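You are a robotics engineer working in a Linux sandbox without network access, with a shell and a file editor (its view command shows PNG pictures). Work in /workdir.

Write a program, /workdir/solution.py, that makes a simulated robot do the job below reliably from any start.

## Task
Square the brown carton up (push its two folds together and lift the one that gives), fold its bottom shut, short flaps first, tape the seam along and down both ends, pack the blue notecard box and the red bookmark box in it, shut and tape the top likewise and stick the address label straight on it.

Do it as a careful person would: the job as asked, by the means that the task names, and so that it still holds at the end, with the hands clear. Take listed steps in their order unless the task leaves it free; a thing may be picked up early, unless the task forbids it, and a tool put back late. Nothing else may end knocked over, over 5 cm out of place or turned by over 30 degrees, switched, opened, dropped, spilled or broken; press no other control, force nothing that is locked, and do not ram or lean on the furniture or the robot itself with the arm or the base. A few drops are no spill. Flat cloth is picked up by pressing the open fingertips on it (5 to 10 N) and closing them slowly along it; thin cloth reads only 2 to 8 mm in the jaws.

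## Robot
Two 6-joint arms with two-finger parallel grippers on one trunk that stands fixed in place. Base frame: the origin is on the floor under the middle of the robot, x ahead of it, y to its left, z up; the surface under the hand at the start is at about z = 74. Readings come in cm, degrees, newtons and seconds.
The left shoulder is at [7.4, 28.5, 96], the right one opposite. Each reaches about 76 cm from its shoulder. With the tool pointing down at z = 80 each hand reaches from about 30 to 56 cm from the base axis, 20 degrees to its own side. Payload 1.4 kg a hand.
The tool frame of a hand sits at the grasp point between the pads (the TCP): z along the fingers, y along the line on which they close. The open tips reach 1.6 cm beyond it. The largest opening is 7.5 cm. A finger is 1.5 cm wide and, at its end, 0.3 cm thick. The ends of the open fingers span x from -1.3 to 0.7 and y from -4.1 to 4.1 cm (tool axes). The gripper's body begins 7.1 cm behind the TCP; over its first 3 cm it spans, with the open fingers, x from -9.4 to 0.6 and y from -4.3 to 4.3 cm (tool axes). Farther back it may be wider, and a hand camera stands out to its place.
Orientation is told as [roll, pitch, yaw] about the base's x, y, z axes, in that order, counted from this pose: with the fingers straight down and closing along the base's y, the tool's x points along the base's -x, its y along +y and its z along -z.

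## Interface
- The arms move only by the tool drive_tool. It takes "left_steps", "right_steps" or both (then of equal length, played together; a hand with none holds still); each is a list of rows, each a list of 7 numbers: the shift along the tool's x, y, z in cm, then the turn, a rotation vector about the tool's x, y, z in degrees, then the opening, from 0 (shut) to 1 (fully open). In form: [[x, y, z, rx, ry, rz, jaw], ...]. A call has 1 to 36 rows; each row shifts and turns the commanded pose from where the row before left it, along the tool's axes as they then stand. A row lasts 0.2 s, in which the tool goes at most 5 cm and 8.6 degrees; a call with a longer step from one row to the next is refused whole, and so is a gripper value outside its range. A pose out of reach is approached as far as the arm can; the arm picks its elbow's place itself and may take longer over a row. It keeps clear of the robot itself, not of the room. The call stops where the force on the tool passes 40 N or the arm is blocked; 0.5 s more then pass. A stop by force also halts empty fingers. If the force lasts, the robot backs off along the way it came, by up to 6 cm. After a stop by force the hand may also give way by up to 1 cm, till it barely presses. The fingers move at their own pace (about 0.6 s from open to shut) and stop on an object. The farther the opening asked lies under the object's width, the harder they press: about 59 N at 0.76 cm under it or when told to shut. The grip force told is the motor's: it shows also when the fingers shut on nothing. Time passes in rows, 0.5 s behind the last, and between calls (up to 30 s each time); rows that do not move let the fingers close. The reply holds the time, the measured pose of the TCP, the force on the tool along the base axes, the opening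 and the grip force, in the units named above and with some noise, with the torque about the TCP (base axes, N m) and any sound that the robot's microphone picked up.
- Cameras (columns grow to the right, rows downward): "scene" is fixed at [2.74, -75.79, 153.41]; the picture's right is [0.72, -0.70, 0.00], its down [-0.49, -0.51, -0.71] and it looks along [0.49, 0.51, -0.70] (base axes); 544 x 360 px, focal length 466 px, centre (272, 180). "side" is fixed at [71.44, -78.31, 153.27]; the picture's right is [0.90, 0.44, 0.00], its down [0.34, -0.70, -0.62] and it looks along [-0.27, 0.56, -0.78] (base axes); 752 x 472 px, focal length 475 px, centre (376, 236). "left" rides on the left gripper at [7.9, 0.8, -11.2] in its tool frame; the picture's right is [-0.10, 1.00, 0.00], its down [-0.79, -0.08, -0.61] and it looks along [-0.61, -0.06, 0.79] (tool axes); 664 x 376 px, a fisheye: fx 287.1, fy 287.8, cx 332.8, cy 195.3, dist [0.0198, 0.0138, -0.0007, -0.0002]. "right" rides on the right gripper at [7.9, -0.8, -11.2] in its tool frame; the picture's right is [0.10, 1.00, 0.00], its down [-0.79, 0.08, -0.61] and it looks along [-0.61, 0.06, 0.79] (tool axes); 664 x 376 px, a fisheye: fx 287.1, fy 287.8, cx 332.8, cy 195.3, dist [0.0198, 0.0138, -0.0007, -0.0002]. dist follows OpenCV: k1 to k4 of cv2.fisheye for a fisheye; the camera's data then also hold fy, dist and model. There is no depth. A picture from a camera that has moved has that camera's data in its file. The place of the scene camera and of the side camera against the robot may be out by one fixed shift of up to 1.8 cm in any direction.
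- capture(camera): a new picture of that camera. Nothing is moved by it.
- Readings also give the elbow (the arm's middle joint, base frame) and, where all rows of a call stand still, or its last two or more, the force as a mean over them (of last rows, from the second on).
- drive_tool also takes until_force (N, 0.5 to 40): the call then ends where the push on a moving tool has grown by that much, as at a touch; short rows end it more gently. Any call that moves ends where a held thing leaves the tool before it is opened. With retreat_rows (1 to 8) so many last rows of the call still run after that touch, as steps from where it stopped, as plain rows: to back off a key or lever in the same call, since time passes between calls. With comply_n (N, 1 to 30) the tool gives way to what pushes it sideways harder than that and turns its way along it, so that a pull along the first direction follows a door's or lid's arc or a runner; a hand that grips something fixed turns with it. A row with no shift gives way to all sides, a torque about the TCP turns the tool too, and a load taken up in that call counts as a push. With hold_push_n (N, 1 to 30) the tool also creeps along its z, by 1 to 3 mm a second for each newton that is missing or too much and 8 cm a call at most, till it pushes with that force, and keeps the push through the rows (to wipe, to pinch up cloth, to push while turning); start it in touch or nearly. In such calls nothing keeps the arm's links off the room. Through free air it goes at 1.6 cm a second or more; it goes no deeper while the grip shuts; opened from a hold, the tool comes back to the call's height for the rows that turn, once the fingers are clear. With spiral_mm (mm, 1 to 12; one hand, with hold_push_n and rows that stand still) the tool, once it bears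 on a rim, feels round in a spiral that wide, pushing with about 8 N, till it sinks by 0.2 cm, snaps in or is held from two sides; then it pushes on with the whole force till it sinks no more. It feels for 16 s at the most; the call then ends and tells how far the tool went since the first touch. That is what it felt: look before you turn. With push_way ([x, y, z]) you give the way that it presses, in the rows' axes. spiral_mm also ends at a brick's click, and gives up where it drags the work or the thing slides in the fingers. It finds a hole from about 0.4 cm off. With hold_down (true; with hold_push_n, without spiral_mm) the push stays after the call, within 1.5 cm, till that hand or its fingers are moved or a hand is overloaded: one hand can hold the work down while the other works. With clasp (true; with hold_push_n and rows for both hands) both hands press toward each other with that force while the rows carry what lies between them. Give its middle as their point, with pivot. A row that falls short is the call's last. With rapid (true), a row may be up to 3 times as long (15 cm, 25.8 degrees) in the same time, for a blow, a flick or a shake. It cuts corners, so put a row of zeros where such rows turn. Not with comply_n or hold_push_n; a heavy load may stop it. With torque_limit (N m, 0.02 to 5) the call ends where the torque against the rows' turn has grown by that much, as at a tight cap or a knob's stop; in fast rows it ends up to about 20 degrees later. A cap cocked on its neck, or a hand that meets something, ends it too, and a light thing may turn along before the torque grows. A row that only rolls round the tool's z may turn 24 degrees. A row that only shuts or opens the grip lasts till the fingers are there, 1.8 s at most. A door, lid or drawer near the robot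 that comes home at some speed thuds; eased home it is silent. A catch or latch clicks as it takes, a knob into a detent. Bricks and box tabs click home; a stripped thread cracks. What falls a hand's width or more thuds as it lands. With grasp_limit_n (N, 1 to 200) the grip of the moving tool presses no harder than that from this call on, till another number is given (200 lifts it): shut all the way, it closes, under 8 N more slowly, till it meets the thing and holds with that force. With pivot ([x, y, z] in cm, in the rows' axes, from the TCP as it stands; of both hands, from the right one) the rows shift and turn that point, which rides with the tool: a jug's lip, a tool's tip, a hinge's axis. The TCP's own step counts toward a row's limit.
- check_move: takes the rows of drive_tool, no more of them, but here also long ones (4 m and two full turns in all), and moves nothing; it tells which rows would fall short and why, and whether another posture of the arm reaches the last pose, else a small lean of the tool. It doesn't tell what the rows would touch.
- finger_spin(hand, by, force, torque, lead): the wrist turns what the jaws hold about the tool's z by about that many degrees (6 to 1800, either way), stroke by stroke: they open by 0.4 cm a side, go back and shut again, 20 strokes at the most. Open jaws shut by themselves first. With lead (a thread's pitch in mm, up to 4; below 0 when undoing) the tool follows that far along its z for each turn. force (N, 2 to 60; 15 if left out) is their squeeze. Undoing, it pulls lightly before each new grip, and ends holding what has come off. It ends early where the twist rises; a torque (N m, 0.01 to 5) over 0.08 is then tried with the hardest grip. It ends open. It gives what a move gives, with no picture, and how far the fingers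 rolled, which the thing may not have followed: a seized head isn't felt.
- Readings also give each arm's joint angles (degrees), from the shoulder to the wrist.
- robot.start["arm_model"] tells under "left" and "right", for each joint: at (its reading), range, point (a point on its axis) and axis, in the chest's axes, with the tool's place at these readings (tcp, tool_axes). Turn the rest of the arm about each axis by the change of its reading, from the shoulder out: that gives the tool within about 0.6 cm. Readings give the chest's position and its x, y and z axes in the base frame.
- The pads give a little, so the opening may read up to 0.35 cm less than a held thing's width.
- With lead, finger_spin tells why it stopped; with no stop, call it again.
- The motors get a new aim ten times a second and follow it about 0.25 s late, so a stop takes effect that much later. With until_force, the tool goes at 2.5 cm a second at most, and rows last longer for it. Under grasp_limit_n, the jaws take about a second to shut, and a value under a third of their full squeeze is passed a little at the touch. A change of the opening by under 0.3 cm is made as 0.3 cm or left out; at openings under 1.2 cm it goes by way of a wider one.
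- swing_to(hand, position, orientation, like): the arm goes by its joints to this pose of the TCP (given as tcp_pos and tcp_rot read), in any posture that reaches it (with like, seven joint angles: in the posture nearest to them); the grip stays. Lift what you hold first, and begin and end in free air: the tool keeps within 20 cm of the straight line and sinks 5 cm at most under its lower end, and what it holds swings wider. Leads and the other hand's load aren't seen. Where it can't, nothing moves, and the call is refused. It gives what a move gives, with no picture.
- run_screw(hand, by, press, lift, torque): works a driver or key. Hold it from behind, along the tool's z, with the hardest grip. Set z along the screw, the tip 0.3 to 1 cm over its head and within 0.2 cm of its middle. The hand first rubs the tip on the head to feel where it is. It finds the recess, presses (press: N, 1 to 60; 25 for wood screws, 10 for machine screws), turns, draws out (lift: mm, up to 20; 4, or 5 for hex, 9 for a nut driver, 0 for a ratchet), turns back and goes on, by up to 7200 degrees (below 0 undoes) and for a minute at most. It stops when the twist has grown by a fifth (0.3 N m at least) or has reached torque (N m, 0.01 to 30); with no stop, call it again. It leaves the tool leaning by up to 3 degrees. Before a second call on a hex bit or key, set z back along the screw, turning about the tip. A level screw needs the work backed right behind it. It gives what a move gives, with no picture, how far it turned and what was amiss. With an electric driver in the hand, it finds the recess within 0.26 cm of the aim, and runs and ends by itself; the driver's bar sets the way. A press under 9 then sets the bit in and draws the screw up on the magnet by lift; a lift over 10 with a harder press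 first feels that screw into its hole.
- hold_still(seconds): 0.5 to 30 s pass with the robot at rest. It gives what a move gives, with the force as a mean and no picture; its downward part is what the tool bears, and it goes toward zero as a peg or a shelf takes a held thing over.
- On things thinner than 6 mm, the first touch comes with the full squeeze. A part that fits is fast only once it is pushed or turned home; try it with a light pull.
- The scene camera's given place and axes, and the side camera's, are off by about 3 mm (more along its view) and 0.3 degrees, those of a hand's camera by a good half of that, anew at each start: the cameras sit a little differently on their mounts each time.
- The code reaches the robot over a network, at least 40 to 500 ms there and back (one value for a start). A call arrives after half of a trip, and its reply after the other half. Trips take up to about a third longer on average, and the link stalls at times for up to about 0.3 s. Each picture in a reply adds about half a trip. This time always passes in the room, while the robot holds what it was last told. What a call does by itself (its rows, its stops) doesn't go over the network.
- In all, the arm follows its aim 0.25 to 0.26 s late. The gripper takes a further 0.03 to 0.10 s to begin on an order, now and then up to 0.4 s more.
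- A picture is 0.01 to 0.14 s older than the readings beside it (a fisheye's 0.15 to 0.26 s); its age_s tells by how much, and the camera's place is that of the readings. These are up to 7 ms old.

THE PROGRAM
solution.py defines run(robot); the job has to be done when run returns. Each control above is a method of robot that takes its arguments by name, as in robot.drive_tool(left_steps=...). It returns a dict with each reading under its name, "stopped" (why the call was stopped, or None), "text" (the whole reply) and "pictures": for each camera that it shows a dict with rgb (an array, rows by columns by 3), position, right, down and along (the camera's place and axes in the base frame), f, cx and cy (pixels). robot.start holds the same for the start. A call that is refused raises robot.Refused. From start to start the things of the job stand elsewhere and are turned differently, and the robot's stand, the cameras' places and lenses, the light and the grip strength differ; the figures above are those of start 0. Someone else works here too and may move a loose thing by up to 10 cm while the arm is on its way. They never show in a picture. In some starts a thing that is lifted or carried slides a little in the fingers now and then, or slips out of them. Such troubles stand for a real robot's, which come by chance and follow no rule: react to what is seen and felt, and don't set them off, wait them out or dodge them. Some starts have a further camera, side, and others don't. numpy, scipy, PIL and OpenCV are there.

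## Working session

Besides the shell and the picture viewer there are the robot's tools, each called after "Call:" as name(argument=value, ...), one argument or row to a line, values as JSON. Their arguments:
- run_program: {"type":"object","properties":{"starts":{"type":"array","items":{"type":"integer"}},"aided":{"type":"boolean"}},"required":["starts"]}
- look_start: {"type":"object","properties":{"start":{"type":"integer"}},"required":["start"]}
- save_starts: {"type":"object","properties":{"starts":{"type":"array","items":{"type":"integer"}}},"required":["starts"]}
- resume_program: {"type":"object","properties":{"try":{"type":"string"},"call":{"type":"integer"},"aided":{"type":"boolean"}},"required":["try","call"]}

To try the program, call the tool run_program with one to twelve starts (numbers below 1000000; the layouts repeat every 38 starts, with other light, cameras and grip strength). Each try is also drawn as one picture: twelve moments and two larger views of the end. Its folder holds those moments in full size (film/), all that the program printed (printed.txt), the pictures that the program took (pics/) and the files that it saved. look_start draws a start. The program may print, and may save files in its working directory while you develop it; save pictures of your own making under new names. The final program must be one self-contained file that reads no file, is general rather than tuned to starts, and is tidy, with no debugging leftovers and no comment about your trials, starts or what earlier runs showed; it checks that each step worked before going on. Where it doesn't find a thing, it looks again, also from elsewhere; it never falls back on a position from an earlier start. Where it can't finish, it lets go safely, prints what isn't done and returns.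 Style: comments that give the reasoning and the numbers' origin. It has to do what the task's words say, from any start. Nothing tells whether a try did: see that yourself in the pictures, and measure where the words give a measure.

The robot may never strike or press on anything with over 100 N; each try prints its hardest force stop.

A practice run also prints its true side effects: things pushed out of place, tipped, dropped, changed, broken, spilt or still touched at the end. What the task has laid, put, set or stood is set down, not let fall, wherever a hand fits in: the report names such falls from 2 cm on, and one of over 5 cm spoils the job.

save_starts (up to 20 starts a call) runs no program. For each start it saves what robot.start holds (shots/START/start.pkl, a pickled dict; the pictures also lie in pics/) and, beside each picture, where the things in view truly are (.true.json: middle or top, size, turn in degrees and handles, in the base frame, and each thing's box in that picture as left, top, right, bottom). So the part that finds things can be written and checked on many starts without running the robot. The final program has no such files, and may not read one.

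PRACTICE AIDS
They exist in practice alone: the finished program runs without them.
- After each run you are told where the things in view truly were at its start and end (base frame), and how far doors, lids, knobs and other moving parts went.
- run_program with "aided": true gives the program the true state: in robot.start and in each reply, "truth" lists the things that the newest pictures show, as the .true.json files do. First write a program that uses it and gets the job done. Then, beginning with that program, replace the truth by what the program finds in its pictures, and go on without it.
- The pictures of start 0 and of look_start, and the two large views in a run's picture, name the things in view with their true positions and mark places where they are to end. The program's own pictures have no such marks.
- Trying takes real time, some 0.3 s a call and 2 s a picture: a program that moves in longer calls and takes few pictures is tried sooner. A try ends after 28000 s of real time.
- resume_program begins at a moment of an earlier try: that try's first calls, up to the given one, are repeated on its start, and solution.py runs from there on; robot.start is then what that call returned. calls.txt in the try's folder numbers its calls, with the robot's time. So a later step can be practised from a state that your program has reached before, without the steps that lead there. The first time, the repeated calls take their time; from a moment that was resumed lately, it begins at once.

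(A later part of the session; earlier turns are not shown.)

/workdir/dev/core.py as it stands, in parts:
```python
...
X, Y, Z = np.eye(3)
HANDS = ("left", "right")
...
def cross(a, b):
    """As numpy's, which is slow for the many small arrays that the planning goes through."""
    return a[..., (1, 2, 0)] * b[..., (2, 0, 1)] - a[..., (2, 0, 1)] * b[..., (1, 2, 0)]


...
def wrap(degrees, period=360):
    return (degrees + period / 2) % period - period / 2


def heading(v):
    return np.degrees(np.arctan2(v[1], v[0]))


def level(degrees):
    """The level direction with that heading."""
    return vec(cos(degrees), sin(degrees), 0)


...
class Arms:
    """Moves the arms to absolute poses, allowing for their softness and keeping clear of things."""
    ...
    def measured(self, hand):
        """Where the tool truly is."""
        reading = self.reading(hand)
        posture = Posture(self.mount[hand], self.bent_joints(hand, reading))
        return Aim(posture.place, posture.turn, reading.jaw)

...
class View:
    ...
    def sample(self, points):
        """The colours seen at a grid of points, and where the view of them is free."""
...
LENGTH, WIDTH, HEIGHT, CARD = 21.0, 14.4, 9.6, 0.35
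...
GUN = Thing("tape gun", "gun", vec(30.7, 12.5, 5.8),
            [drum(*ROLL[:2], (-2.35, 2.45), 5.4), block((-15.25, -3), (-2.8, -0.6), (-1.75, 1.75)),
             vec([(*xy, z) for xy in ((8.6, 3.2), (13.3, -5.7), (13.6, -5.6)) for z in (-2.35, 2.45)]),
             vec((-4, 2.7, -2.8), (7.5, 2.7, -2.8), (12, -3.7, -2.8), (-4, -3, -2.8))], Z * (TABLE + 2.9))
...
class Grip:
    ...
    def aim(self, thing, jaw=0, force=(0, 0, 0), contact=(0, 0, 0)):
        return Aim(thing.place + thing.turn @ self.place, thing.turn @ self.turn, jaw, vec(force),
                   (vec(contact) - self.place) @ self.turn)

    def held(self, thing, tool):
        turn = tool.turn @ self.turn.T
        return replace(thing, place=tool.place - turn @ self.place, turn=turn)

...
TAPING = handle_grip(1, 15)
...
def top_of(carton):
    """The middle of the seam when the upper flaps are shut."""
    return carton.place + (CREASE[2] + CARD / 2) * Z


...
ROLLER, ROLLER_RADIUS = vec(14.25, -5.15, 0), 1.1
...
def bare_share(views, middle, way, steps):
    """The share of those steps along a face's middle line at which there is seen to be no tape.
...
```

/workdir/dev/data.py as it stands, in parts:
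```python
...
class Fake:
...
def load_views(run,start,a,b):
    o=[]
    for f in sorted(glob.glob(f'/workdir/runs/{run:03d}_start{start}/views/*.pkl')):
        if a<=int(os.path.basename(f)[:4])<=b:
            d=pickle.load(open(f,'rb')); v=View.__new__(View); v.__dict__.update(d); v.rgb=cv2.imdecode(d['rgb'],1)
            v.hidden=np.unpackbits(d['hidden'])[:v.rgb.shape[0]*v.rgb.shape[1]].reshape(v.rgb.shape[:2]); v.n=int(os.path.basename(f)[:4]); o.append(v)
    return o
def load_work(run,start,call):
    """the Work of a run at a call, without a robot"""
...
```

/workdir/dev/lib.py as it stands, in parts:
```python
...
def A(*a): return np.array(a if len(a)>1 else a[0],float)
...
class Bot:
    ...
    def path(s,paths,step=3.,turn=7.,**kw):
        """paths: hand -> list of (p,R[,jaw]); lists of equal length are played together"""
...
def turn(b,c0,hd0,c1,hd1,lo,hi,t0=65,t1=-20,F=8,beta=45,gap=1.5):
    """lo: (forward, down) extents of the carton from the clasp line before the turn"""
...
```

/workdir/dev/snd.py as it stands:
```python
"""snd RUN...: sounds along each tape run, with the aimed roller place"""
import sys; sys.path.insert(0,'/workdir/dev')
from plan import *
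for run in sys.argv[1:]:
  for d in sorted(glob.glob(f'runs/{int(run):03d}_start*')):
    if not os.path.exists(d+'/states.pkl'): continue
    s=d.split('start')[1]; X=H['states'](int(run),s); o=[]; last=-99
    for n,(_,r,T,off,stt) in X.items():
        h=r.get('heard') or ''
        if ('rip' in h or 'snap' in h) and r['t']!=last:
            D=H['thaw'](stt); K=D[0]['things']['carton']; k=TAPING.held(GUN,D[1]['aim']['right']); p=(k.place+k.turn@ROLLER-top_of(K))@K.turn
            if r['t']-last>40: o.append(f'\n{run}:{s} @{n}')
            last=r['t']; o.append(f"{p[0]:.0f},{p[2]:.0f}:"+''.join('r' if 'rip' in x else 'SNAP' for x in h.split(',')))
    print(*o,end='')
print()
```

```bash
cd /workdir; cat src/70_tape.py; cat dev/tg.py; python3 dev/snd.py 98 | cut -c1-250
```

```text
# ---------------------------------------------------------------- taping

# In the gun's frame: the roller that presses the tape on.
ROLLER, ROLLER_RADIUS = vec(14.25, -5.15, 0), 1.1
# From the carton's middle to the roller's, when it runs on an end wall.
ON_WALL = (LENGTH + CARD) / 2 + ROLLER_RADIUS


def gun_on(carton, along, up, lean):
    """The gun with its roller so far along and above the seam's middle, its handle leaning ahead."""
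    d = level(carton.yaw)
    nose, back = -Z * cos(lean) - d * sin(lean), Z * sin(lean) - d * cos(lean)
    turn = np.c_[nose, back, cross(nose, back)]
    return replace(GUN, place=top_of(carton) + along * d + up * Z - turn @ ROLLER, turn=turn)


def rolling(carton, grip, steps):
    """Aims for steps of: along, up, lean, push along, push down."""
    return [grip.aim(gun_on(carton, along, up, lean), 0, ahead * level(carton.yaw) - down * Z, ROLLER)
            for along, up, lean, ahead, down in steps]


AT_THE_WALL = (-ON_WALL, -5, -35)
UP_THE_WALL = ((*AT_THE_WALL, 4, 0), (-ON_WALL, -2.2, -30, 4, 0))
ONTO_THE_TOP = ((-ON_WALL, -1.5, -25, 2, 0), (-ON_WALL, 1.3, -15, 0, -1), (-9.6, 1.3, -5, 0, 0), (-9.6, 1.1, 0, 0, 7),
                (-4, 1.1, 10, 1, 7))
ALONG_THE_TOP = ((2, 1.1, 25, 1, 8), (8, 1.1, 42, 1, 8), (9.4, 1.1, 46, 0, 7))
DOWN_THE_WALL = ((9.4, 1.1, 48, 0, 1), (12.2, 1.1, 48, 0.5, 0), (12.2, -2.4, 48, 0, 1), (ON_WALL, -2.4, 48, -5, 2),
                 (ON_WALL, -4, 48, -5, 2), (ON_WALL, -5.5, 48, -5, 2))
CUTTING = ((ON_WALL, -5.5, 40, -5, 0), (ON_WALL, -5.5, 32, -5, 0), (13.5, -5.5, 25, -3, 0), (16, -4, 25, 0, 0))
# A free length of 10 cm tears off at the blade.
TEARING = ((15, 7, 25, 0, 0),)
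BEFORE_THE_WALL = (-16, -5, -35, 0, 0)
# Back over the carton, not past it: beside it the table may end.
GOING_BACK = ((15, 4, 25, 0, 0), (8, 4, 25, 0, 0), (0, 4, 15, 0, 0), (-9, 4, -5, 0, 0), (-15, 3, -20, 0, 0),
              (-16, -1, -30, 0, 0), BEFORE_THE_WALL)
TAPE_RUN = UP_THE_WALL + ONTO_THE_TOP + ALONG_THE_TOP + DOWN_THE_WALL + CUTTING + TEARING + GOING_BACK


def steadying(carton, hold, force=0.0):
    """The shut left fingers on the far flap, clear of the tape, against the gun's push on the last wall."""
    along, towards, tilt, roll = hold
    return tips_at(top_of(carton) + carton.turn @ vec(along, -5.3, 0.1), pointing(towards, tilt, roll), 0, -force * Z)


HOLDS = list(product((5, 2, -2), (-105, -90), (72, 60), (-80, -45, 0)))
HOLDING_FORCE = 13
ACROSS_SEAM = (180, 50)


def hold_for(work, carton):
    """The best way for the left hand to steady the carton while the gun passes, and the room left."""
    arms, load = work.arms, TAPING.load(GUN)
    way = rolling(carton, TAPING, ALONG_THE_TOP + DOWN_THE_WALL + CUTTING + GOING_BACK)
    gun_arm = arms.commanded_balls("right", way, load)

    def rate(hold):
        steady = steadying(carton, hold, HOLDING_FORCE)
        yield work.ease(replace(carton, upper=SHUT), without=[GUN.name], loads={"right": load}, right=way, left=steady)
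        # The robot lets the right fingers come no nearer than 5.2 cm to the left elbow.
        yield gap_between(arms.commanded_balls("left", [steady]), gun_arm).min() - 5.2

    return roomiest(HOLDS, rate, 2.7)


def roll_on(work, grip, steps, holding):
    """Take the gun through the steps while the left hand takes up its push. Returns what was heard."""
    arms, d = work.arms, level(work.carton.yaw)
    arms.heard = ""
    # One call a step: the arms then catch up with their aims, and the roller cuts no corners.
    for aim in rolling(work.carton, grip, steps):
        arms.move(step=1, turn=4, right=aim, left=replace(holding, force=holding.force - 0.5 * (aim.force @ d) * d))
    return arms.heard


def follow_wall(work, grip):
    """The push may have slid the carton along; the roller shows where its wall now is."""
    carton, gun = work.carton, grip.held(GUN, work.arms.measured("right"))
    d = level(carton.yaw)
    work.note(replace(carton, place=carton.place + ((gun.place + gun.turn @ ROLLER - carton.place) @ d + ON_WALL) * d))


def lay_tape(work, grip, pressing, hold):
    """Lay one strip from end wall to end wall. Tape that sticks and unwinds is heard to rip."""
    arms = work.arms
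    for push in (5, 7):
        heard = roll_on(work, grip, [(*AT_THE_WALL, force, 0) for force in (1, push)], pressing)
        follow_wall(work, grip)
        if "rip" in heard:
            break
    roll_on(work, grip, UP_THE_WALL, pressing)
    follow_wall(work, grip)
    roll_on(work, grip, ONTO_THE_TOP, pressing)
    # From here on the tape holds the flaps down, and the left hand makes way for the gun.
    arms.move(left=[replace(pressing, force=np.zeros(3)), pressing.backed(6)])
    beside, steady = steadying(work.carton, hold), steadying(work.carton, hold, HOLDING_FORCE)
    work.travel(GUN.name, left=beside.shifted(4 * Z))
    arms.move(step=1, left=[beside, steady])
    if "snap" not in roll_on(work, grip, ALONG_THE_TOP + DOWN_THE_WALL + CUTTING, steady):
        roll_on(work, grip, TEARING, steady)
    back = rolling(work.carton, grip, GOING_BACK)
    arms.move(right=back, left=[beside] + [beside.backed(3).shifted(2 * Z)] * (len(back) - 1))


def tape_seam(work):
    arms, hold = work.arms, hold_for(work, work.carton)[0]
    open_on, pressing = on_both_longs(work.carton, ACROSS_SEAM, 4, 35, 0), shutting(work.carton, ACROSS_SEAM, 4)
    grip = pick(work, "right", GUN.name, lambda gun: TAPING)
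    work.travel(left=open_on.shifted(5 * Z))
    arms.move(step=1, left=[open_on, *pressing])
    work.note(replace(work.carton, upper=SHUT))
    parked, (ready,) = work.things[GUN.name], rolling(work.carton, grip, [BEFORE_THE_WALL])
    arms.move(step=1, right=grip.aim(parked).shifted(LOW * Z))
    carry(work, "right", GUN.name, skimming(work, "right", GUN, grip, grip.aim(parked), ready))
    grip = seated(work, "right", GUN, grip)
    lay_tape(work, grip, pressing[-1], hold)
    carry(work, "right", GUN.name, skimming(work, "right", GUN, grip, grip.aim(parked), arms.aim["right"])[::-1])
    put(work, "right", parked, seated(work, "right", GUN, grip))


def bare_share(views, middle, way, steps):
    """The share of those steps along a face's middle line at which there is seen to be no tape.

    Against the card beside it, the tape is redder by 0.25 and yellower by 0.6 in log colour; where it
    glares it is pinker by 0.15 instead. Overexposed pixels tell nothing.
    """
    across = np.arange(-6, 6.1, 0.25)
    points = middle + steps[:, None, None] * way[0] + across[:, None] * cross(*way)
    votes = np.zeros(len(steps))
    for view in views:
        colours, free = view.sample(points)
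        hues, sides = -np.diff(tint_and_light(colours)[0], axis=-1), free & (np.abs(across) > 4)
        sharpness = (unit(view.place - middle) @ way[1] - 0.25) * view.focal[0] / np.linalg.norm(view.place - middle)
        if sharpness > 0 and sides.sum() > 10:
            redder, yellower = np.moveaxis(hues - np.median(hues[sides], axis=0), -1, 0)
            taped = (redder > 0.08) | (yellower > 0.25) | (redder - yellower > 0.09)
            vote = np.where(taped, 1, -1.0 * (colours.max(axis=-1) < 245))
            votes += sharpness * (vote * free)[:, np.abs(across) < 0.8].sum(axis=1)
    return (votes < 0).mean()


def gaps_in_tape(work):
    """The shares that lack tape: of the seam, and of the first 4 cm down each end wall."""
    carton, top, d = work.carton, top_of(work.carton), level(work.carton.yaw)
    ends = [(top + out * (LENGTH + CARD) / 2, out) for out in (d, -d)]
    views = [view for hand, (edge, out) in zip(HANDS, ends) for view in work.look_at(hand, edge, 20, (45, 60), out)]
    views += work.picture(*work.eyes.fixed)
    return [bare_share(views, top, (d, Z), np.arange(-10, 10, 0.25)),
            *(bare_share(views, edge, (-Z, out), np.arange(1.2, 4, 0.2)) for edge, out in ends)]
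"""tg RUN START a b: true roller against the true carton, call by call"""
import sys; sys.path.insert(0,'/workdir/dev')
from data import *
import core,types
a=sys.argv[1:]; G=dict(vars(core)); exec(open('/workdir/dev/harness.py').read(),G); X=G['states'](int(a[0]),a[1]); f1=G['f1']
for n in range(int(a[2]),int(a[3])+1):
    if n not in X: continue
    _,r,T,off,stt=X[n]; A=Arms(Fake(0)); D=G['thaw'](stt); A.__dict__.update(D[1]); A.reply=r
    G['S']=types.SimpleNamespace(n=n,r=r,T=T,off=off); G['ARMS']=A
    if 'right' not in D[0]['carried']: continue
    K=D[0]['things']['carton']; c,d,_,u=G['tframe'](); d=d*np.sign(d@level(K.yaw)); F=np.c_[d,np.cross(Z,d),Z]
    k=TAPING.held(GUN,A.measured('right')); t=T['red tape gun']; e=vec(t['centre'])+off-k.place; rr=k.place+k.turn@ROLLER
    print(n,'roller',f1((rr-c-4.97*Z)@F),f'lean{np.degrees(np.arctan2(-k.turn[:,0]@d,-k.turn[2,0])):.0f}','slid',f1(e@k.turn),'carton',f1((c-K.place)@F),f'{wrap(heading(d)-K.yaw):.0f}','F',f1(G['push']('right')@F),'L',f1(G['push']('left')@F),r.get('heard') or '')

98:38 @293 -12,-5:r -12,-2:r -12,1:r -4,1:rr 2,1:rr 8,1:rr 12,-2:r 12,-5:r 12,-6:SNAP 
98:38 @538 -12,-5:r -12,-2:SNAPr -10,1:r -4,1:rr 2,1:rr 8,1:rr 12,-2:r 12,-4:r 12,-5:SNAPr 12,-5:rSNAP 
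98:38 @616 -12,-5:r -12,-2:SNAPr -10,1:r -4,1:rr 2,1:rr 8,1:rr 9,1:r 12,-2:r 12,-4:r 12,-5:SNAPr 12,-5:SNAP
98:40 @230 -12,-5:r -10,1:SNAPr -4,1:r 2,1:rr 8,1:rr 12,-2:SNAPr 12,-4:r 12,-6:SNAP 
98:40 @309 -12,-5:r -12,-2:r -10,1:r -4,1:r 2,1:rr 8,1:rr 12,-2:r 12,-2:r 16,-4:r -16,-5:SNAP 
98:40 @395 -12,-5:r -12,-1:r -10,1:r -4,1:r 2,1:rr 8,1:rr 9,1:r 12,-2:r 12,-4:r 12,-6:SNAP 
98:40 @659 -12,-5:rSNAPr -12,-2:r -10,1:r -4,1:rr 2,1:rr 8,1:rr 9,1:r 12,-2:r 12,-4:r 12,-6:SNAPr 12,-6:SNAP
98:44 @246 -12,-5:r -12,-2:r -10,1:r -4,1:rr 2,1:rr 8,1:rr 12,-2:r 12,-4:r 12,-6:SNAP 
98:44 @531 -12,-5:r -12,-5:SNAPr -12,-2:r -10,1:r -4,1:rr 2,1:rr 8,1:rr 9,1:r 12,-2:r 12,-4:r 12,-6:SNAPr 12,-6:SNAP
98:45 @260 -12,-5:r -12,-2:r -12,1:SNAPSNAP
98:47 @248 -12,-5:r -12,-2:r -10,1:r -4,1:r 2,1:rr 8,1:rr 12,-2:SNAPr 12,-4:r 12,-6:SNAP 
98:47 @319 -12,-5:r -12,-2:r -10,1:r -4,1:rr 2,1:rr 8,1:rr 12,-2:r 12,-4:r 12,-6:SNAP 
98:47 @546 -12,-5:r -12,-2:SNAPr -10,1:r -4,1:rr 2,1:rr 8,1:rr 12,-2:r 12,-4:r 12,-6:SNAPr 12,-5:SNAP
98:49 @245 -12,-5:r -12,-2:r -10,1:r -4,1:r 2,1:rr 8,1:rr 9,1:r 12,-2:SNAPr 12,-4:r 12,-6:SNAP 
98:49 @319 -12,-5:r -12,-2:r -10,1:r -4,1:r 2,1:rr 8,1:rr 9,1:r 12,-2:SNAPr 12,-4:r 12,-6:SNAP 
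98:49 @394 -12,-5:r -12,-2:r -4,1:r 2,1:rr 8,1:rr 15,7:SNAP 
98:49 @476 -12,-2:r -10,1:SNAP 8,1:r 9,1:r 12,-2:r 12,-4:r 12,-6:r 12,-6:SNAP
98:51 @629 -12,-5:r -12,-5:r -12,-2:r -10,1:r -4,1:rr 2,1:rr 8,1:rr 12,-2:r 12,-4:r 12,-6:SNAP 
98:51 @874 -12,-5:r -12,-2:SNAPr -10,1:r -4,1:rr 2,1:rr 8,1:rr 12,-2:r 12,-4:r 12,-6:SNAPr 12,-6:SNAP 
98:51 @953 -12,-5:r -12,-2:SNAPr -10,1:r -4,1:rr 2,1:rr 8,1:rr 12,-2:r 12,-4:r 12,-5:SNAPr 12,-5:SNAP 
98:51 @1033 -12,-5:r -12,-2:SNAPr -10,1:r -4,1:SNAP 9,1:r 12,-2:SNAPr 12,-2:r 12,-5:r 14,-5:r 16,-4:SNAP -16,-4:rSNAP
98:53 @231 -12,-5:r -12,-2:r -10,1:r -4,1:rr 2,1:rr 8,1:rr 12,-2:r 12,-6:r 12,-6:SNAP 
98:53 @459 -12,-5:r -12,-2:SNAPr -10,1:r -4,1:rr 2,1:rr 8,1:rr 9,1:r 12,-2:r 12,-4:r 12,-6:SNAPr 12,-6:rSNAP
98:67 @281 -12,-5:r -10,1:SNAPr -4,1:rr 2,1:rr 8,1:rr 12,-2:SNAPr 12,-4:r 12,-6:SNAP 
98:67 @361 -12,-5:r -10,1:r -4,1:r 2,1:rr 8,1:rr 9,1:r 12,-2:SNAPr 12,-4:r 12,-6:SNAP 
98:67 @447 -10,1:r -4,1:r 2,1:rr 8,1:r 9,1:r 12,1:r 12,-2:r 12,-4:r 12,-5:r 12,-6:SNAP 
98:67 @728 -12,-5:r -12,-2:SNAPr -10,1:r -4,1:rr 2,1:rr 8,1:rr 9,1:r 12,-2:r 12,-4:r 12,-5:SNAPr 12,-6:SNAP
```

```bash
cd /workdir; python3 dev/tg.py 98 49 232 282 | cut -c1-150; cat dev/ends.py
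```

```text
233 roller [-47.2 7.9 -14.2] lean88 slid [0.5 0.4 -0.0] carton [-0.1 0.0 -0.1] -0 F [-0.1 -0.9 -0.4] L [-0.8 -0.2 -0.8] 
234 roller [-47.1 7.9 -14.2] lean88 slid [0.4 0.3 0.0] carton [-0.1 0.0 -0.1] -0 F [-0.1 -1.0 -0.5] L [-2.9 -0.4 -16.4] 
235 roller [-47.0 7.9 -10.8] lean87 slid [0.4 0.3 0.0] carton [-0.1 0.0 -0.1] -0 F [-0.3 -0.6 5.3] L [-2.4 -0.4 -16.1] 
236 roller [-15.9 0.2 -11.4] lean-36 slid [0.3 -0.1 0.1] carton [-0.1 0.0 -0.1] -0 F [0.5 -0.8 4.4] L [-2.2 -0.4 -16.0] 
237 roller [-15.9 0.1 -5.2] lean-36 slid [0.4 -0.0 0.1] carton [-0.1 0.0 -0.1] -0 F [-1.3 -1.4 4.5] L [-2.2 -0.4 -16.0] 
238 roller [-15.9 0.1 -5.2] lean-36 slid [0.3 -0.1 0.1] carton [-0.1 0.0 -0.1] -0 F [-1.5 -1.2 4.6] L [-2.2 -0.4 -16.0] 
239 roller [-15.9 0.1 -5.2] lean-36 slid [0.3 -0.1 0.1] carton [-0.1 0.0 -0.1] -0 F [-1.5 -1.2 4.6] L [-2.2 -0.4 -16.0] 
240 roller [-15.9 0.1 -5.2] lean-36 slid [0.3 -0.1 0.1] carton [-0.1 0.0 -0.1] -0 F [-1.5 -1.2 4.6] L [-2.2 -0.4 -16.0] 
241 roller [-15.9 0.1 -5.2] lean-36 slid [0.3 -0.1 0.1] carton [-0.1 0.0 -0.1] -0 F [-1.5 -1.2 4.6] L [-2.2 -0.4 -16.0] 
242 roller [-12.1 0.1 -5.0] lean-35 slid [0.2 -0.0 0.1] carton [-0.1 0.0 -0.1] -0 F [0.5 -2.1 3.8] L [-0.7 -0.4 -14.5] 
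243 roller [-12.0 1.1 -4.7] lean-37 slid [0.3 0.1 0.1] carton [0.9 -0.2 -0.1] 2 F [3.4 -1.7 4.0] L [-1.8 -0.4 -13.8] 
244 roller [-12.0 1.0 -5.0] lean-36 slid [0.2 -0.0 0.1] carton [0.2 -0.2 -0.1] 2 F [0.2 -2.3 3.8] L [-0.2 -0.4 -14.2] 
245 roller [-12.0 2.1 -3.9] lean-41 slid [0.3 -0.0 0.0] carton [3.7 -0.3 -0.1] 3 F [3.1 -1.9 4.5] L [-1.0 -0.5 -12.5] rip
246 roller [-12.0 0.8 -4.7] lean-35 slid [0.3 -0.0 0.0] carton [0.3 -0.1 -0.1] 3 F [2.9 -1.0 3.6] L [-0.7 -0.4 -13.4] 
247 roller [-11.9 0.9 -2.3] lean-30 slid [0.2 0.1 0.1] carton [0.3 -0.1 -0.1] 3 F [2.6 -1.1 4.6] L [-0.7 -0.4 -13.4] rip
248 roller [-11.9 0.8 -1.5] lean-25 slid [0.3 0.1 0.0] carton [0.1 -0.1 -0.1] 3 F [0.9 -0.9 4.3] L [-0.5 -0.4 -14.0] 
249 roller [-11.7 0.7 1.7] lean-16 slid [0.2 0.2 -0.1] carton [0.1 -0.1 -0.1] 3 F [-1.0 -0.5 4.5] L [-0.7 -0.5 -14.9] 
250 roller [-9.8 0.6 1.6] lean-5 slid [0.2 0.2 -0.1] carton [0.1 -0.1 -0.1] 3 F [-0.7 -0.6 3.8] L [-0.7 -0.5 -14.8] 
251 roller [-9.8 0.6 1.5] lean-0 slid [0.4 0.1 0.0] carton [0.2 -0.1 -0.1] 3 F [-0.4 -0.9 -3.9] L [-0.7 -0.5 -14.8] rip
252 roller [-3.9 0.2 1.5] lean10 slid [0.4 0.2 -0.1] carton [0.2 -0.1 -0.1] 3 F [0.3 -0.4 -3.4] L [-1.3 -0.4 -14.9] rip
253 roller [-3.8 0.2 1.5] lean9 slid [0.4 0.2 -0.1] carton [0.2 -0.1 -0.1] 3 F [0.3 -0.4 -3.4] L [-0.2 -0.2 -0.4] 
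254 roller [-3.8 0.2 1.5] lean9 slid [0.4 0.2 -0.1] carton [0.2 -0.1 -0.1] 3 F [0.3 -0.4 -3.5] L [0.2 -0.5 -0.3] 
255 roller [-3.8 0.1 1.4] lean9 slid [0.3 0.2 -0.0] carton [0.2 -0.1 -0.1] 3 F [0.3 -0.3 -3.4] L [-0.3 -0.5 -13.2] 
256 roller [2.4 -0.3 1.4] lean24 slid [0.4 0.2 -0.1] carton [0.2 -0.1 -0.1] 3 F [0.2 -0.7 -4.5] L [-0.9 -0.2 -13.2] rip, rip
257 roller [7.8 -0.2 1.2] lean42 slid [0.5 0.3 -0.1] carton [0.2 -0.1 -0.1] 3 F [1.1 -0.8 -3.8] L [-0.9 -0.3 -13.2] rip, rip
258 roller [8.4 0.1 1.2] lean47 slid [0.4 0.3 -0.2] carton [0.2 -0.1 -0.1] 3 F [1.0 -0.6 -2.2] L [-0.5 -0.2 -13.2] rip
259 roller [9.0 -0.2 1.2] lean48 slid [0.4 0.1 -0.2] carton [0.2 -0.1 -0.1] 3 F [0.3 -1.2 3.1] L [-0.5 -0.3 -13.2] 
260 roller [12.5 -0.9 1.2] lean47 slid [0.4 0.2 -0.2] carton [0.2 -0.1 -0.1] 3 F [0.8 0.3 4.0] L [-0.8 -0.3 -13.2] 
261 roller [12.5 -0.8 -2.4] lean47 slid [0.3 0.1 -0.2] carton [0.2 -0.1 -0.1] 3 F [0.2 -0.2 3.3] L [-0.4 -0.4 -13.2] 
262 roller [12.3 -0.6 -2.8] lean47 slid [0.4 -0.0 -0.0] carton [0.2 -0.1 -0.1] 3 F [-5.1 -0.7 2.7] L [2.1 -0.5 -13.2] snap, rip
263 roller [12.3 -0.6 -4.3] lean46 slid [0.4 -0.1 -0.0] carton [0.2 -0.1 -0.1] 3 F [-5.5 -1.4 2.4] L [2.1 -0.5 -13.2] rip
264 roller [12.3 -0.6 -5.9] lean46 slid [0.5 0.0 0.1] carton [0.2 -0.1 -0.1] 3 F [-5.4 -1.2 2.7] L [2.1 -0.5 -13.2] 
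265 roller [12.2 -0.7 -5.8] lean40 slid [0.4 -0.1 0.1] carton [0.2 -0.1 -0.1] 3 F [-4.8 0.3 4.9] L [2.1 -0.5 -13.2] snap
266 roller [12.6 -1.0 -5.0] lean31 slid [0.4 -0.1 0.1] carton [0.1 -0.1 -0.1] 3 F [-5.9 -0.8 2.6] L [2.1 -0.5 -13.2] 
267 roller [12.8 -1.1 -4.6] lean26 slid [0.4 -0.1 -0.0] carton [0.1 -0.1 -0.1] 3 F [-2.5 0.2 2.8] L [1.1 -0.4 -13.2] 
268 roller [15.8 -0.9 -3.7] lean25 slid [0.4 0.1 -0.2] carton [0.1 -0.1 -0.1] 3 F [0.0 -0.2 4.0] L [-0.4 -0.4 -13.2] 
269 roller [-16.1 1.2 -4.6] lean-35 slid [0.4 -0.2 -0.0] carton [0.1 -0.1 -0.1] 3 F [-0.8 -2.0 3.3] L [0.6 -1.0 0.6] 
270 roller [-44.8 6.5 -6.5] lean-124 slid [0.6 0.3 0.1] carton [0.1 -0.1 -0.1] 3 F [0.1 -1.7 3.6] L [0.6 -0.9 0.5] 
271 roller [-50.9 10.7 -9.4] lean92 slid [0.5 0.2 0.0] carton [0.1 -0.1 -0.1] 3 F [-0.2 -1.6 3.9] L [0.6 -0.9 0.5] 
272 roller [-50.9 10.7 -9.4] lean93 slid [0.4 0.3 -0.0] carton [0.1 -0.1 -0.1] 3 F [-0.3 -1.6 3.8] L [0.6 -0.9 0.5] 
273 roller [-50.9 10.7 -9.4] lean93 slid [0.4 0.3 -0.0] carton [0.1 -0.1 -0.1] 3 F [-0.3 -1.6 3.8] L [0.6 -0.9 0.5] 
274 roller [-50.9 10.7 -9.4] lean93 slid [0.4 0.3 -0.0] carton [0.1 -0.1 -0.1] 3 F [-0.3 -1.6 3.8] L [0.6 -0.9 0.5] 
275 roller [-50.9 10.7 -9.4] lean93 slid [0.4 0.3 -0.0] carton [0.1 -0.1 -0.1] 3 F [-0.3 -1.6 3.8] L [0.6 -0.9 0.5] 
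276 roller [-51.0 10.9 -13.5] lean93 slid [0.6 0.4 0.0] carton [0.1 -0.1 -0.1] 3 F [-0.7 -2.0 2.6] L [0.5 -0.9 0.5] 
"""ends RUN:START...: both end walls after the last taping, rectified"""
import sys; sys.path.insert(0,'/workdir/dev')
from plan import *
import re
rows=[]
for a in sys.argv[2:]:
    run,s=map(int,a.split(':')); L=open(f'runs/{run:03d}_start{s}/log.txt').read(); row=[]
    for step in sys.argv[1].split(','):
        n=int(re.search(rf'== {step} \w+: call (\d+)',L)[1]); w=load_work(run,s,n); c=w.carton; V=[v for v in load_views(run,s,n-9,n) if v.camera in HANDS][-2:]
        d=level(c.yaw)
        for v in V:
            out=d if v.camera=='left' else -d; e=top_of(c)+out*(LENGTH+CARD)/2; k=16
            t=np.arange(-4,11,1/k)[:,None,None]; u=np.arange(-6,6,1/k)[None,:,None]
            P=e+np.where(t<0,t*out,-t*Z)+u*cross(Z,out); im=np.clip(v.sample(P)[0],0,255).astype('u1').copy()
            for z in (0,3,5): cv2.line(im,(0,(z+4)*k),(10,(z+4)*k),(0,0,255),2)
            cv2.putText(im,f'{s} {step} '+('far' if v.camera=='left' else 'first'),(14,14),0,.5,(0,0,255),2); row.append(im)
    rows+=row
rows+=[rows[0]*0]*(-len(rows)%6)
cv2.imwrite('v/a.png',np.vstack([np.hstack(rows[i:i+6]) for i in range(0,len(rows),6)])[...,::-1])
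```

```bash
cd /workdir; cat > dev/tab.py <<'E'
"""per strip: roller (along,across,up) at first rip, on the top, at the far wall"""
import sys; sys.path.insert(0,'/workdir/dev')
from data import *
import core,types
G=dict(vars(core)); exec(open('/workdir/dev/harness.py').read(),G)
for run in sys.argv[1:]:
  for dd in sorted(glob.glob(f'/workdir/runs/{int(run):03d}_start*')):
    s=dd.split('start')[-1]; X=G['states'](int(run),s); rows=[]; A=Arms(Fake(0))
    for n in sorted(X):
        _,r,T,off,stt=X[n]; D=G['thaw'](stt)
        if 'right' not in D[0]['carried'] or 'carton' not in D[0]['things'] or not D[1]['aim']['left'].force.any(): continue
        A.__dict__.update(D[1]); A.reply=r; G['S']=types.SimpleNamespace(n=n,r=r,T=T,off=off); G['ARMS']=A
        K=D[0]['things']['carton']; c,d,_,u=G['tframe'](); d=d*np.sign(d@level(K.yaw)); F=np.c_[d,np.cross(Z,d),Z]
        k=TAPING.held(GUN,A.measured('right')); rr=(k.place+k.turn@ROLLER-c-4.97*Z)@F; ka=TAPING.held(GUN,A.aim['right']); ra=(ka.place+ka.turn@ROLLER-top_of(K))@K.turn
        lean=np.degrees(np.arctan2(-ka.turn[:,0]@d,-ka.turn[2,0]))
        rows.append((n,rr,ra,lean,str(r.get('heard') or ''),heading(k.turn[:,2])-heading(d),(c-K.place)@F,A.aim['right'].force@F,c[2]))
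    i=0
    while i<len(rows):
        if 'rip' not in rows[i][4] or rows[i][3]>15: i+=1; continue
        j=i
        while j+1<len(rows) and rows[j+1][0]-rows[j][0]<5: j+=1
        R=rows[i:j+1]; i=j+1
        top=[x for x in R if x[7][2]<-4]; wall=[x for x in R if x[7][0]<-4]
        if not top or not wall: continue
        f=lambda x:'%5.1f %4.1f %4.1f'%tuple(x[1])
        print(f"{run}:{s}@{R[0][0]} {'B' if R[0][8]>83 else 'T'} first {f(R[0])} slid{R[0][6][0]:4.1f} yaw{wrap(R[0][5]+90,180):5.1f} | y",' '.join('%4.1f'%x[1][1] for x in top),f"| last {f(top[-1])} | wall {f(wall[0])}",wall[0][4])
E
python3 dev/tab.py 97 98
```

```text
97:41@270 B first -11.8  0.5 -4.6 slid 1.4 yaw -0.8 | y  0.4  0.1  0.1  0.0 -0.3  0.1 | last   9.0  0.1  1.1 | wall  12.1  0.1 -2.9 rip
97:41@509 T first -12.0  0.4 -5.3 slid-0.1 yaw -0.4 | y  0.2  0.3  0.3  0.2 -0.1  0.2 | last   8.9  0.2  0.7 | wall  11.8  0.5 -3.1 rip
97:46@281 B first -11.8 -0.1 -4.7 slid 0.1 yaw  0.1 | y  0.2 -0.1 -0.1 -0.1 -0.0  0.3 | last   9.0  0.3  0.8 | wall  11.9  0.0 -2.7 rip
97:46@518 T first -11.9 -0.0 -5.0 slid 0.1 yaw  0.2 | y  0.2  0.1  0.1  0.2  0.1  0.6 | last   9.1  0.6  0.8 | wall  11.9  0.6 -2.7 rip
97:50@244 B first -11.8 -0.1 -4.9 slid-0.0 yaw  0.2 | y  0.2  0.0  0.0 -0.1  0.0  0.3 | last   9.1  0.3  0.7 | wall  12.1  0.2 -3.0 rip
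97:50@518 T first -12.0 -0.2 -5.2 slid-0.3 yaw  0.3 | y  0.0 -0.2 -0.2 -0.1  0.0  0.4 | last   9.0  0.4  0.8 | wall  11.8  0.4 -3.1 rip
97:55@243 B first -11.6  0.6 -4.3 slid 0.7 yaw  0.1 | y  0.8  0.8  0.7  0.4  0.3  0.6 | last   9.1  0.6  0.8 | wall  12.0  0.6 -2.8 rip
97:55@480 T first -11.5 -0.1 -5.0 slid-0.4 yaw  1.0 | y  0.2  0.1  0.1  0.2  0.3  0.7 | last   9.5  0.7  0.6 | wall  11.7  0.9 -2.7 rip
97:67@303 B first -12.1  0.8 -3.2 slid 3.8 yaw  0.4 | y  0.4  0.1  0.1 -0.1 -0.2  0.1 | last   8.2  0.1  1.1 | wall  11.9 -0.3 -2.8 snap, rip
97:67@441 B first -12.5  0.4 -2.3 slid 0.7 yaw  2.0 | y  0.9  1.0  1.1  1.1  3.8  3.0 | last  12.1  3.0 -2.7 | wall   9.3  3.7 -2.0 
97:67@543 B first -11.9  0.9 -3.6 slid 3.7 yaw  1.0 | y  0.4 -0.4 -0.4 -0.5 -0.4 -0.0 | last   8.6 -0.0  0.9 | wall  11.7 -0.2 -2.9 rip
97:67@898 T first -12.0  0.1 -5.5 slid 0.0 yaw  0.2 | y -0.2 -0.2 -0.2 -0.6 -0.3  0.2 | last   8.9  0.2  1.0 | wall  11.9  0.5 -3.3 rip
98:38@293 B first -11.6 -0.0 -4.7 slid-0.1 yaw  0.3 | y  0.5  0.4  0.4  0.3  0.3  0.6 | last   9.1  0.6  0.6 | wall  11.9  0.6 -2.7 rip
98:38@538 T first -11.8  0.3 -5.0 slid-0.1 yaw  1.3 | y  0.3  0.0  0.0 -0.0  0.2  0.6 | last   9.0  0.6  0.8 | wall  12.1  0.7 -3.1 rip
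98:38@616 T first -11.7 -0.1 -5.5 slid-1.5 yaw  0.9 | y  0.4  0.3  0.3  0.4  0.4  1.0 | last   9.3  1.0  0.7 | wall  12.0  1.1 -3.2 rip
98:40@230 B first -12.0  0.1 -4.5 slid 0.3 yaw  0.4 | y  0.1 -0.1 -0.1  0.2  0.5  0.8 | last   8.5  0.8  1.0 | wall  12.0  0.3 -2.8 snap, rip
98:40@309 B first -11.9  0.8 -4.8 slid 0.1 yaw -1.6 | y  0.8  0.3  0.2 -0.0  0.2  0.4 | last   8.7  0.4  0.9 | wall   3.6  2.8  1.0 rip
98:40@395 B first -11.9 -0.0 -5.0 slid-1.2 yaw -0.8 | y  0.6  0.2  0.1  0.2  0.4  0.8 | last   9.2  0.8  0.9 | wall  11.7 -0.3 -2.6 rip
98:40@659 T first -11.8 -0.2 -5.0 slid-0.1 yaw  0.5 | y  0.0 -0.2 -0.2 -0.1 -0.1  0.4 | last   9.3  0.4  0.8 | wall  11.8  0.3 -2.8 rip
98:44@246 B first -11.7  1.0 -4.6 slid 1.0 yaw -2.2 | y  0.8  0.4  0.3 -0.0 -0.4 -0.1 | last   9.0 -0.1  0.9 | wall  11.7 -0.2 -2.9 rip
98:44@531 T first -11.8 -0.0 -5.2 slid-0.1 yaw  0.4 | y  0.3  0.0  0.0 -0.0 -0.2  0.4 | last   9.3  0.4  0.7 | wall  11.7  0.8 -3.1 rip
98:47@248 B first -11.9  2.0 -3.6 slid 3.6 yaw -2.2 | y  1.1  0.4  0.4 -0.0 -0.1  0.2 | last   8.6  0.2  1.2 | wall  12.1 -0.3 -2.9 snap, rip
98:47@319 B first -12.0 -0.3 -5.3 slid-1.0 yaw -1.3 | y  0.7  0.2  0.1 -0.3 -0.3 -0.1 | last   8.7 -0.1  1.1 | wall  12.0 -0.4 -2.9 rip
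98:47@546 T first -11.9 -0.1 -5.2 slid 0.1 yaw  0.6 | y -0.0 -0.3 -0.3 -0.2 -0.2  0.2 | last   9.0  0.2  0.9 | wall  11.9  0.7 -3.2 rip
98:49@245 B first -12.0  2.1 -3.9 slid 3.7 yaw -1.3 | y  0.6  0.2  0.1 -0.3 -0.2  0.1 | last   8.4  0.1  1.2 | wall  12.3 -0.6 -2.8 snap, rip
98:49@319 B first -12.2  0.8 -3.3 slid 4.8 yaw  6.9 | y -0.5 -0.4 -0.4 -0.1  0.7  0.8 | last   8.3  0.8  1.0 | wall  12.4  0.4 -2.7 snap, rip
98:49@394 B first -12.6 -0.9 -4.3 slid 1.8 yaw 13.3 | y -1.1 -0.0  0.1  1.3  2.3  2.6 | last   8.1  2.6  1.0 | wall   4.0  3.7  1.1 
98:49@476 B first -11.6 -0.2 -1.7 slid 0.4 yaw  1.9 | y  5.3  5.4  4.5  3.9  1.6  1.7 | last   1.0  1.7  1.3 | wall  -5.0  1.5  1.0 rip
98:51@629 B first -11.7  1.3 -3.3 slid 3.8 yaw  0.6 | y  0.6  0.2  0.2 -0.0 -0.1  0.2 | last   9.1  0.2  0.7 | wall  12.1  0.1 -3.1 rip
98:51@874 T first -11.9 -0.1 -5.4 slid-0.1 yaw  0.2 | y  0.1 -0.5 -0.5 -0.5 -0.3  0.1 | last   9.0  0.1  0.7 | wall  12.0  0.4 -3.6 rip
98:51@953 T first -11.7 -0.2 -5.7 slid 0.0 yaw  1.0 | y -0.3 -0.4 -0.4 -0.3 -0.2  0.1 | last   9.0  0.1  0.5 | wall  11.9  0.6 -3.7 rip
98:51@1033 T first -11.8 -0.2 -5.8 slid-0.4 yaw  0.8 | y  2.1  1.2  1.8  3.0  4.1  0.5 | last  -3.7  0.5  0.6 | wall  -5.4  1.2  0.5 rip
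98:53@231 B first -11.6  0.7 -4.7 slid 0.3 yaw -1.6 | y  1.0  0.7  0.7  0.5  0.0  0.3 | last   9.2  0.3  0.9 | wall  11.9  0.2 -2.5 rip
98:53@459 T first -11.8  0.1 -5.2 slid-0.0 yaw  1.0 | y  0.0 -0.0 -0.1  0.1  0.2  0.5 | last   9.2  0.5  1.0 | wall  12.0  0.7 -3.0 rip
98:67@281 B first -12.0  0.9 -4.6 slid 1.2 yaw -0.8 | y  0.6  0.5  0.4  0.3  0.2  0.6 | last   8.4  0.6  1.0 | wall  11.8  0.2 -2.8 snap, rip
98:67@361 B first -11.9  1.9 -3.5 slid 3.8 yaw -1.4 | y  1.1  0.3  0.3 -0.0 -0.1  0.1 | last   8.2  0.1  1.0 | wall  11.8 -0.4 -3.3 snap, rip
98:67@447 B first  -9.9  1.1  1.1 slid 0.1 yaw -3.5 | y  1.1  0.5  0.4 -0.1  0.1  0.3 | last   8.1  0.3  0.9 | wall  11.7 -1.0 -0.7 rip
98:67@728 T first -12.0 -0.2 -5.0 slid 0.1 yaw  0.5 | y  0.0  0.1  0.1  0.0  0.1  0.5 | last   9.0  0.5  0.9 | wall  11.8  0.2 -2.8 rip
```

```bash
cd /workdir; grep -n "def on_both_longs" -B3 -A22 src/65_flaps.py; cat src/90_job.py
```

```text
195-    return [on.backed(10), on.backed(3), on]
196-
197-
198:def on_both_longs(carton, style, along, angle, force):
199-    """One finger on each long flap, so that their sideways pushes cancel."""
200-    gap = (WIDTH - 2 * 5.4 * sin(angle) + CARD * cos(angle) + 1.5 * abs(sin(style[0]))) / abs(cos(style[0]))
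201-    point = top_of(carton) + along * level(carton.yaw) + 5.4 * cos(angle) * Z
202-    return tips_at(point, long_turn(carton, style), min(1, gap / OPENING), -force * Z)
203-
204-
205-def shutting(carton, style, along):
206-    return [on_both_longs(carton, style, along, angle, 14) for angle in (HALF_SHUT, 60, 70, 80, 90)]
207-
208-
209-def near_way(carton, style):
210-    """The right hand's aims: over its flap and outside it, pushing it half shut, shutting both, drawing off.
211-
212-    While one finger pushes, the hand is rolled so that the other passes over the far flap's edge.
213-    """
214-    d = level(carton.yaw)
215-    steps = ((-20, 0, 10, 18), (-20, 0, 6.5, 18), (0, 2, 6, 18), (10, 6, 6, 18), (20, 8, 6, 18), (35, 8.5, 5.8, 18),
216-             (HALF_SHUT, 8.5, 5.5, 12))
217-    way = [on_flap(carton, NEAR, turned(-roll * d) @ long_turn(carton, style), angle, force, 1, radius).shifted(2 * d)
218-           for angle, force, radius, roll in steps]
219-    leaving = [on_both_longs(carton, style, 2, angle, 0) for angle in (90, 60, 40)]
220-    return way[:2], way[2:], shutting(carton, style, 2 + 3 * sin(style[0])), leaving + [leaving[-1].shifted(5 * Z)]


# ---------------------------------------------------------------- the job

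def free_hands(work):
    """After a mishap: put back what a hand still carries, let go of all else, and draw the hands back."""
    arms = work.arms
    for hand in HANDS:
        now, (thing, grip) = arms.measured(hand), work.carried.get(hand, (None, None))
        if thing and abs(arms.width(hand) - grip.width) < 0.7:
            now.jaw = 0
        else:
            if thing:
                fallen = grip.held(thing, now)
                work.note(laid(thing, *fallen.place[:2], fallen.yaw))
            work.unload(hand)
            now.jaw = min(1, now.jaw + 0.2) if arms.width(hand) > 0.1 else 0
            arms.move(options={"grasp_limit_n": 200}, **{hand: now})
        ways = (now.backed(back).shifted(up * Z) for back, up in ((5, 3), (0, 7), (5, 0), (2, 1), (0, 0)))
        arms.move(step=1.5, **{hand: next((aim for aim in ways if slack(arms.joints(hand, aim)) > 1), now)})
    for hand in sorted(HANDS, key=work.carried.__contains__):
        if hand in work.carried:
            thing, grip = work.carried[hand]
            work.travel(thing.name, **{hand: grip.aim(thing).shifted(5 * Z)})
            put(work, hand, thing, seated(work, hand, thing, grip))
        work.rest(hand)


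def recover(work):
    """Free the hands, and look for what they had carried."""
    carried = [(hand, thing.name) for hand, (thing, _) in work.carried.items()]
    free_hands(work)
    for hand, name in carried:
        # The carton is light and may have been knocked aside.
        work.inspect()
        work.look_for(hand, name)


def persist(work, step, *arguments, tries=5):
    """Each step goes by where things were last seen, so after a mishap it is simply taken again."""
    for done in range(tries):
        try:
            if done:
                recover(work)
            return step(work, *arguments)
        except Failed as failure:
            if done == tries - 1:
                raise
            print(f"Trying again: {failure}")


def attempt(work, action, *arguments):
    """For an action that is followed by a look at the carton, which shows what a mishap has left."""
    try:
        action(work, *arguments)
    except Failed as failure:
        print(f"Looking again: {failure}")
        free_hands(work)


def square(work):
    for push in (17, 24):
        attempt(work, bring_flat)
        attempt(work, square_up, push)
        if work.inspect(corner=12, otherwise=[opened(work.carton, FLAT)]).corner > 65:
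            return
    raise Failed("the carton does not stay open")


def closing_place(work, also, on_flaps):
    """A place for the standing carton at which it can be folded and taped."""
    def rate(carton):
        shut, gun = replace(carton, upper=SHUT), {"right": TAPING.load(GUN)}
        yield 2 * work.over_table(carton.box().corners()) + 2
        yield work.gap_round(carton, GUN.name)
        yield work.ease(shut, without=[GUN.name], loads=gun, right=rolling(carton, TAPING, TAPE_RUN))
        yield work.ease(shut, right=on_both_shorts(carton)) + 1
        yield from (short_style(work, hand, carton, carton)[1] for hand in HANDS)
        yield from (long_style(work, carton, hand)[1] + 0.5 * (hand == "right") for hand in HANDS)
        yield hold_for(work, carton)[1] - 0.7
        if on_flaps:
            yield from (clasp_style(work, hand, [shut])[1] + 1.5 for hand in HANDS)
        yield from also(carton)

    spots = product(work.edge + np.arange(9, 30, 2), range(-26, -3, 2), (130, 124, 118, 135))
    return choose_place("close the carton", standing_carton((41 if on_flaps else 44, -17), 130, on_flaps), spots, rate)


def erect(work, place_for):
    lying = work.carton
    attempt(work, stand_up, place_for)
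    check(work.inspect(corner=12, otherwise=[lying]).turn[2, 2] > 0.9, "the carton does not stand")


def close_shorts(work, on_flaps):
    found = work.carton
    goal = found if on_flaps else closing_place(work, lambda place: [work.passage(sliding(found, place))], False)
    attempt(work, fold_shorts, goal)
    # From above, a flap inside the carton shows its angle only to some 20 degrees.
    felt, seen = work.carton.upper, work.inspect(corner=8, flaps=(8, 8, 3, 3)).upper
    upper = np.where(np.abs(seen - felt) < (35, 35, 0, 0), felt, seen)
    check(work.note(replace(work.carton, upper=upper)).upper[:2].min() > 65, "the short flaps have not gone in")


def close_longs(work):
    attempt(work, fold_longs)
    folded = [replace(work.carton, upper=AJAR * (1, 1, *which)) for which in ((1, 1), (1, 0), (0, 1))]
    check(work.inspect(flaps=(2, 2, 6, 6), otherwise=folded).upper[2:].min() > 25, "a long flap has sprung back")


def tape(work):
    for strips in range(4):
        ready_gun(work)
        if work.carton.upper[NEAR] > 80:
            work.inspect()
            if max(gaps_in_tape(work)) < 0.15:
                return
            # Without the tape the flaps may have risen again.
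            work.note(replace(work.carton, upper=AJAR))
        check(strips < 3, "the tape does not stick")
        tape_seam(work)


STEPS = (("finding the things", survey),
         ("moving the tape gun aside", clear_gun),
         ("making room", clear_goods),
         ("squaring the carton up", square),
         ("standing it bottom up", erect, partial(closing_place, on_flaps=True)),
         ("folding the bottom's short flaps", close_shorts, True),
         ("folding the bottom's long flaps", close_longs),
         ("taping the bottom", tape),
         ("tipping the carton over", lay_down),
         ("standing it upright", erect, packing_place),
         *((f"packing the {good.name}", pack, good) for good in GOODS),
         ("folding the top's short flaps", close_shorts, False),
         ("folding the top's long flaps", close_longs),
         ("taping the top", tape),
         ("sticking the label on", stick_label),
         ("pressing the label down", press_label),
         ("putting the tape gun back", return_gun),
         ("checking the label", check_label))


def run(robot):
    work = Work(robot)
    for done, (_, step, *arguments) in enumerate(STEPS):
        try:
            persist(work, step, *arguments)
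        except Exception as failure:
            # Whatever it was, the hands still have to let go.
            print(f"Stopped: {failure}. Not done: {', '.join(what for what, *_ in STEPS[done:])}.")
            break
    try:
        free_hands(work)
    except (Failed, robot.Refused) as failure:
        print(f"The hands are not clear: {failure}.")
```

```bash
cd /workdir; cat > dev/ends.py <<'E'
"""ends RUN:START...: seam and both end walls at every tape check, rectified"""
import sys; sys.path.insert(0,'/workdir/dev')
from plan import *
import re
rows=[]
for a in sys.argv[1:]:
    run,s,*only=map(int,a.split(':')); L=open(f'runs/{run:03d}_start{s}/log.txt').read()
    for m in re.finditer(r'#(\d+) seen .*\[90 90 90 90\]',L):
        n=int(m[1]); step=int(re.findall(r'== (\d+) ',L[:m.start()])[-1])+1
        if step not in(7,14) or only and step not in only: continue
        w=load_work(run,s,n+1); c=w.carton; A=load_views(run,s,n+1,n+12); V=[v for v in A if v.camera in HANDS][:2]; A=V+[v for v in A if v.camera not in HANDS][:len(w.eyes.fixed)]
        d=level(c.yaw); top=top_of(c); ends=[(top+o*(LENGTH+CARD)/2,o) for o in(d,-d)]
        g=[bare_share(A,top,(d,Z),np.arange(-10,10,.25)),*(bare_share(A,e,(-Z,o),np.arange(1.2,4,.2)) for e,o in ends)]; print(s,step,n,np.round(g,2))
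        for v in V:
            out=d if v.camera=='left' else -d; e=top+out*(LENGTH+CARD)/2; k=10
            t=np.arange(-11,10,1/k)[:,None,None]; u=np.arange(-6,6,1/k)[None,:,None]
            P=e+np.where(t<0,t*out,-t*Z)+u*cross(Z,out); im=np.clip(v.sample(P)[0],0,255).astype('u1').copy()
            for z in (0,3,5): cv2.line(im,(0,(z+11)*k),(10,(z+11)*k),(0,0,255),2)
            cv2.putText(im,f'{s}@{n} '+('far' if v.camera=='left' else '1st'),(2,14),0,.45,(0,0,255),1); rows.append(im)
rows+=[rows[0]*0]*(-len(rows)%10)
cv2.imwrite('v/a.png',np.vstack([np.hstack(rows[i:i+10]) for i in range(0,len(rows),10)])[...,::-1])
E
python3 dev/ends.py 98:38 98:51 98:40 98:47 98:67
```

```text
38 7 337 [0. 0. 0.]
38 14 582 [0.21 0.   0.  ]
38 14 661 [0.11 0.   0.  ]
51 7 674 [0. 0. 0.]
51 14 919 [0.32 0.   0.  ]
51 14 999 [0.21 0.   0.  ]
51 14 1078 [0.04 0.   0.  ]
40 7 274 [0.02 0.43 1.  ]
40 7 357 [0.   0.43 0.  ]
40 7 462 [0. 0. 0.]
40 14 703 [0. 0. 0.]
47 7 290 [0.01 0.36 0.  ]
47 7 362 [0. 0. 0.]
47 14 588 [0. 0. 0.]
67 7 325 [0.02 0.36 1.  ]
67 7 405 [0.04 0.36 0.  ]
67 7 486 [0. 0. 0.]
67 14 792 [0. 0. 0.]
```

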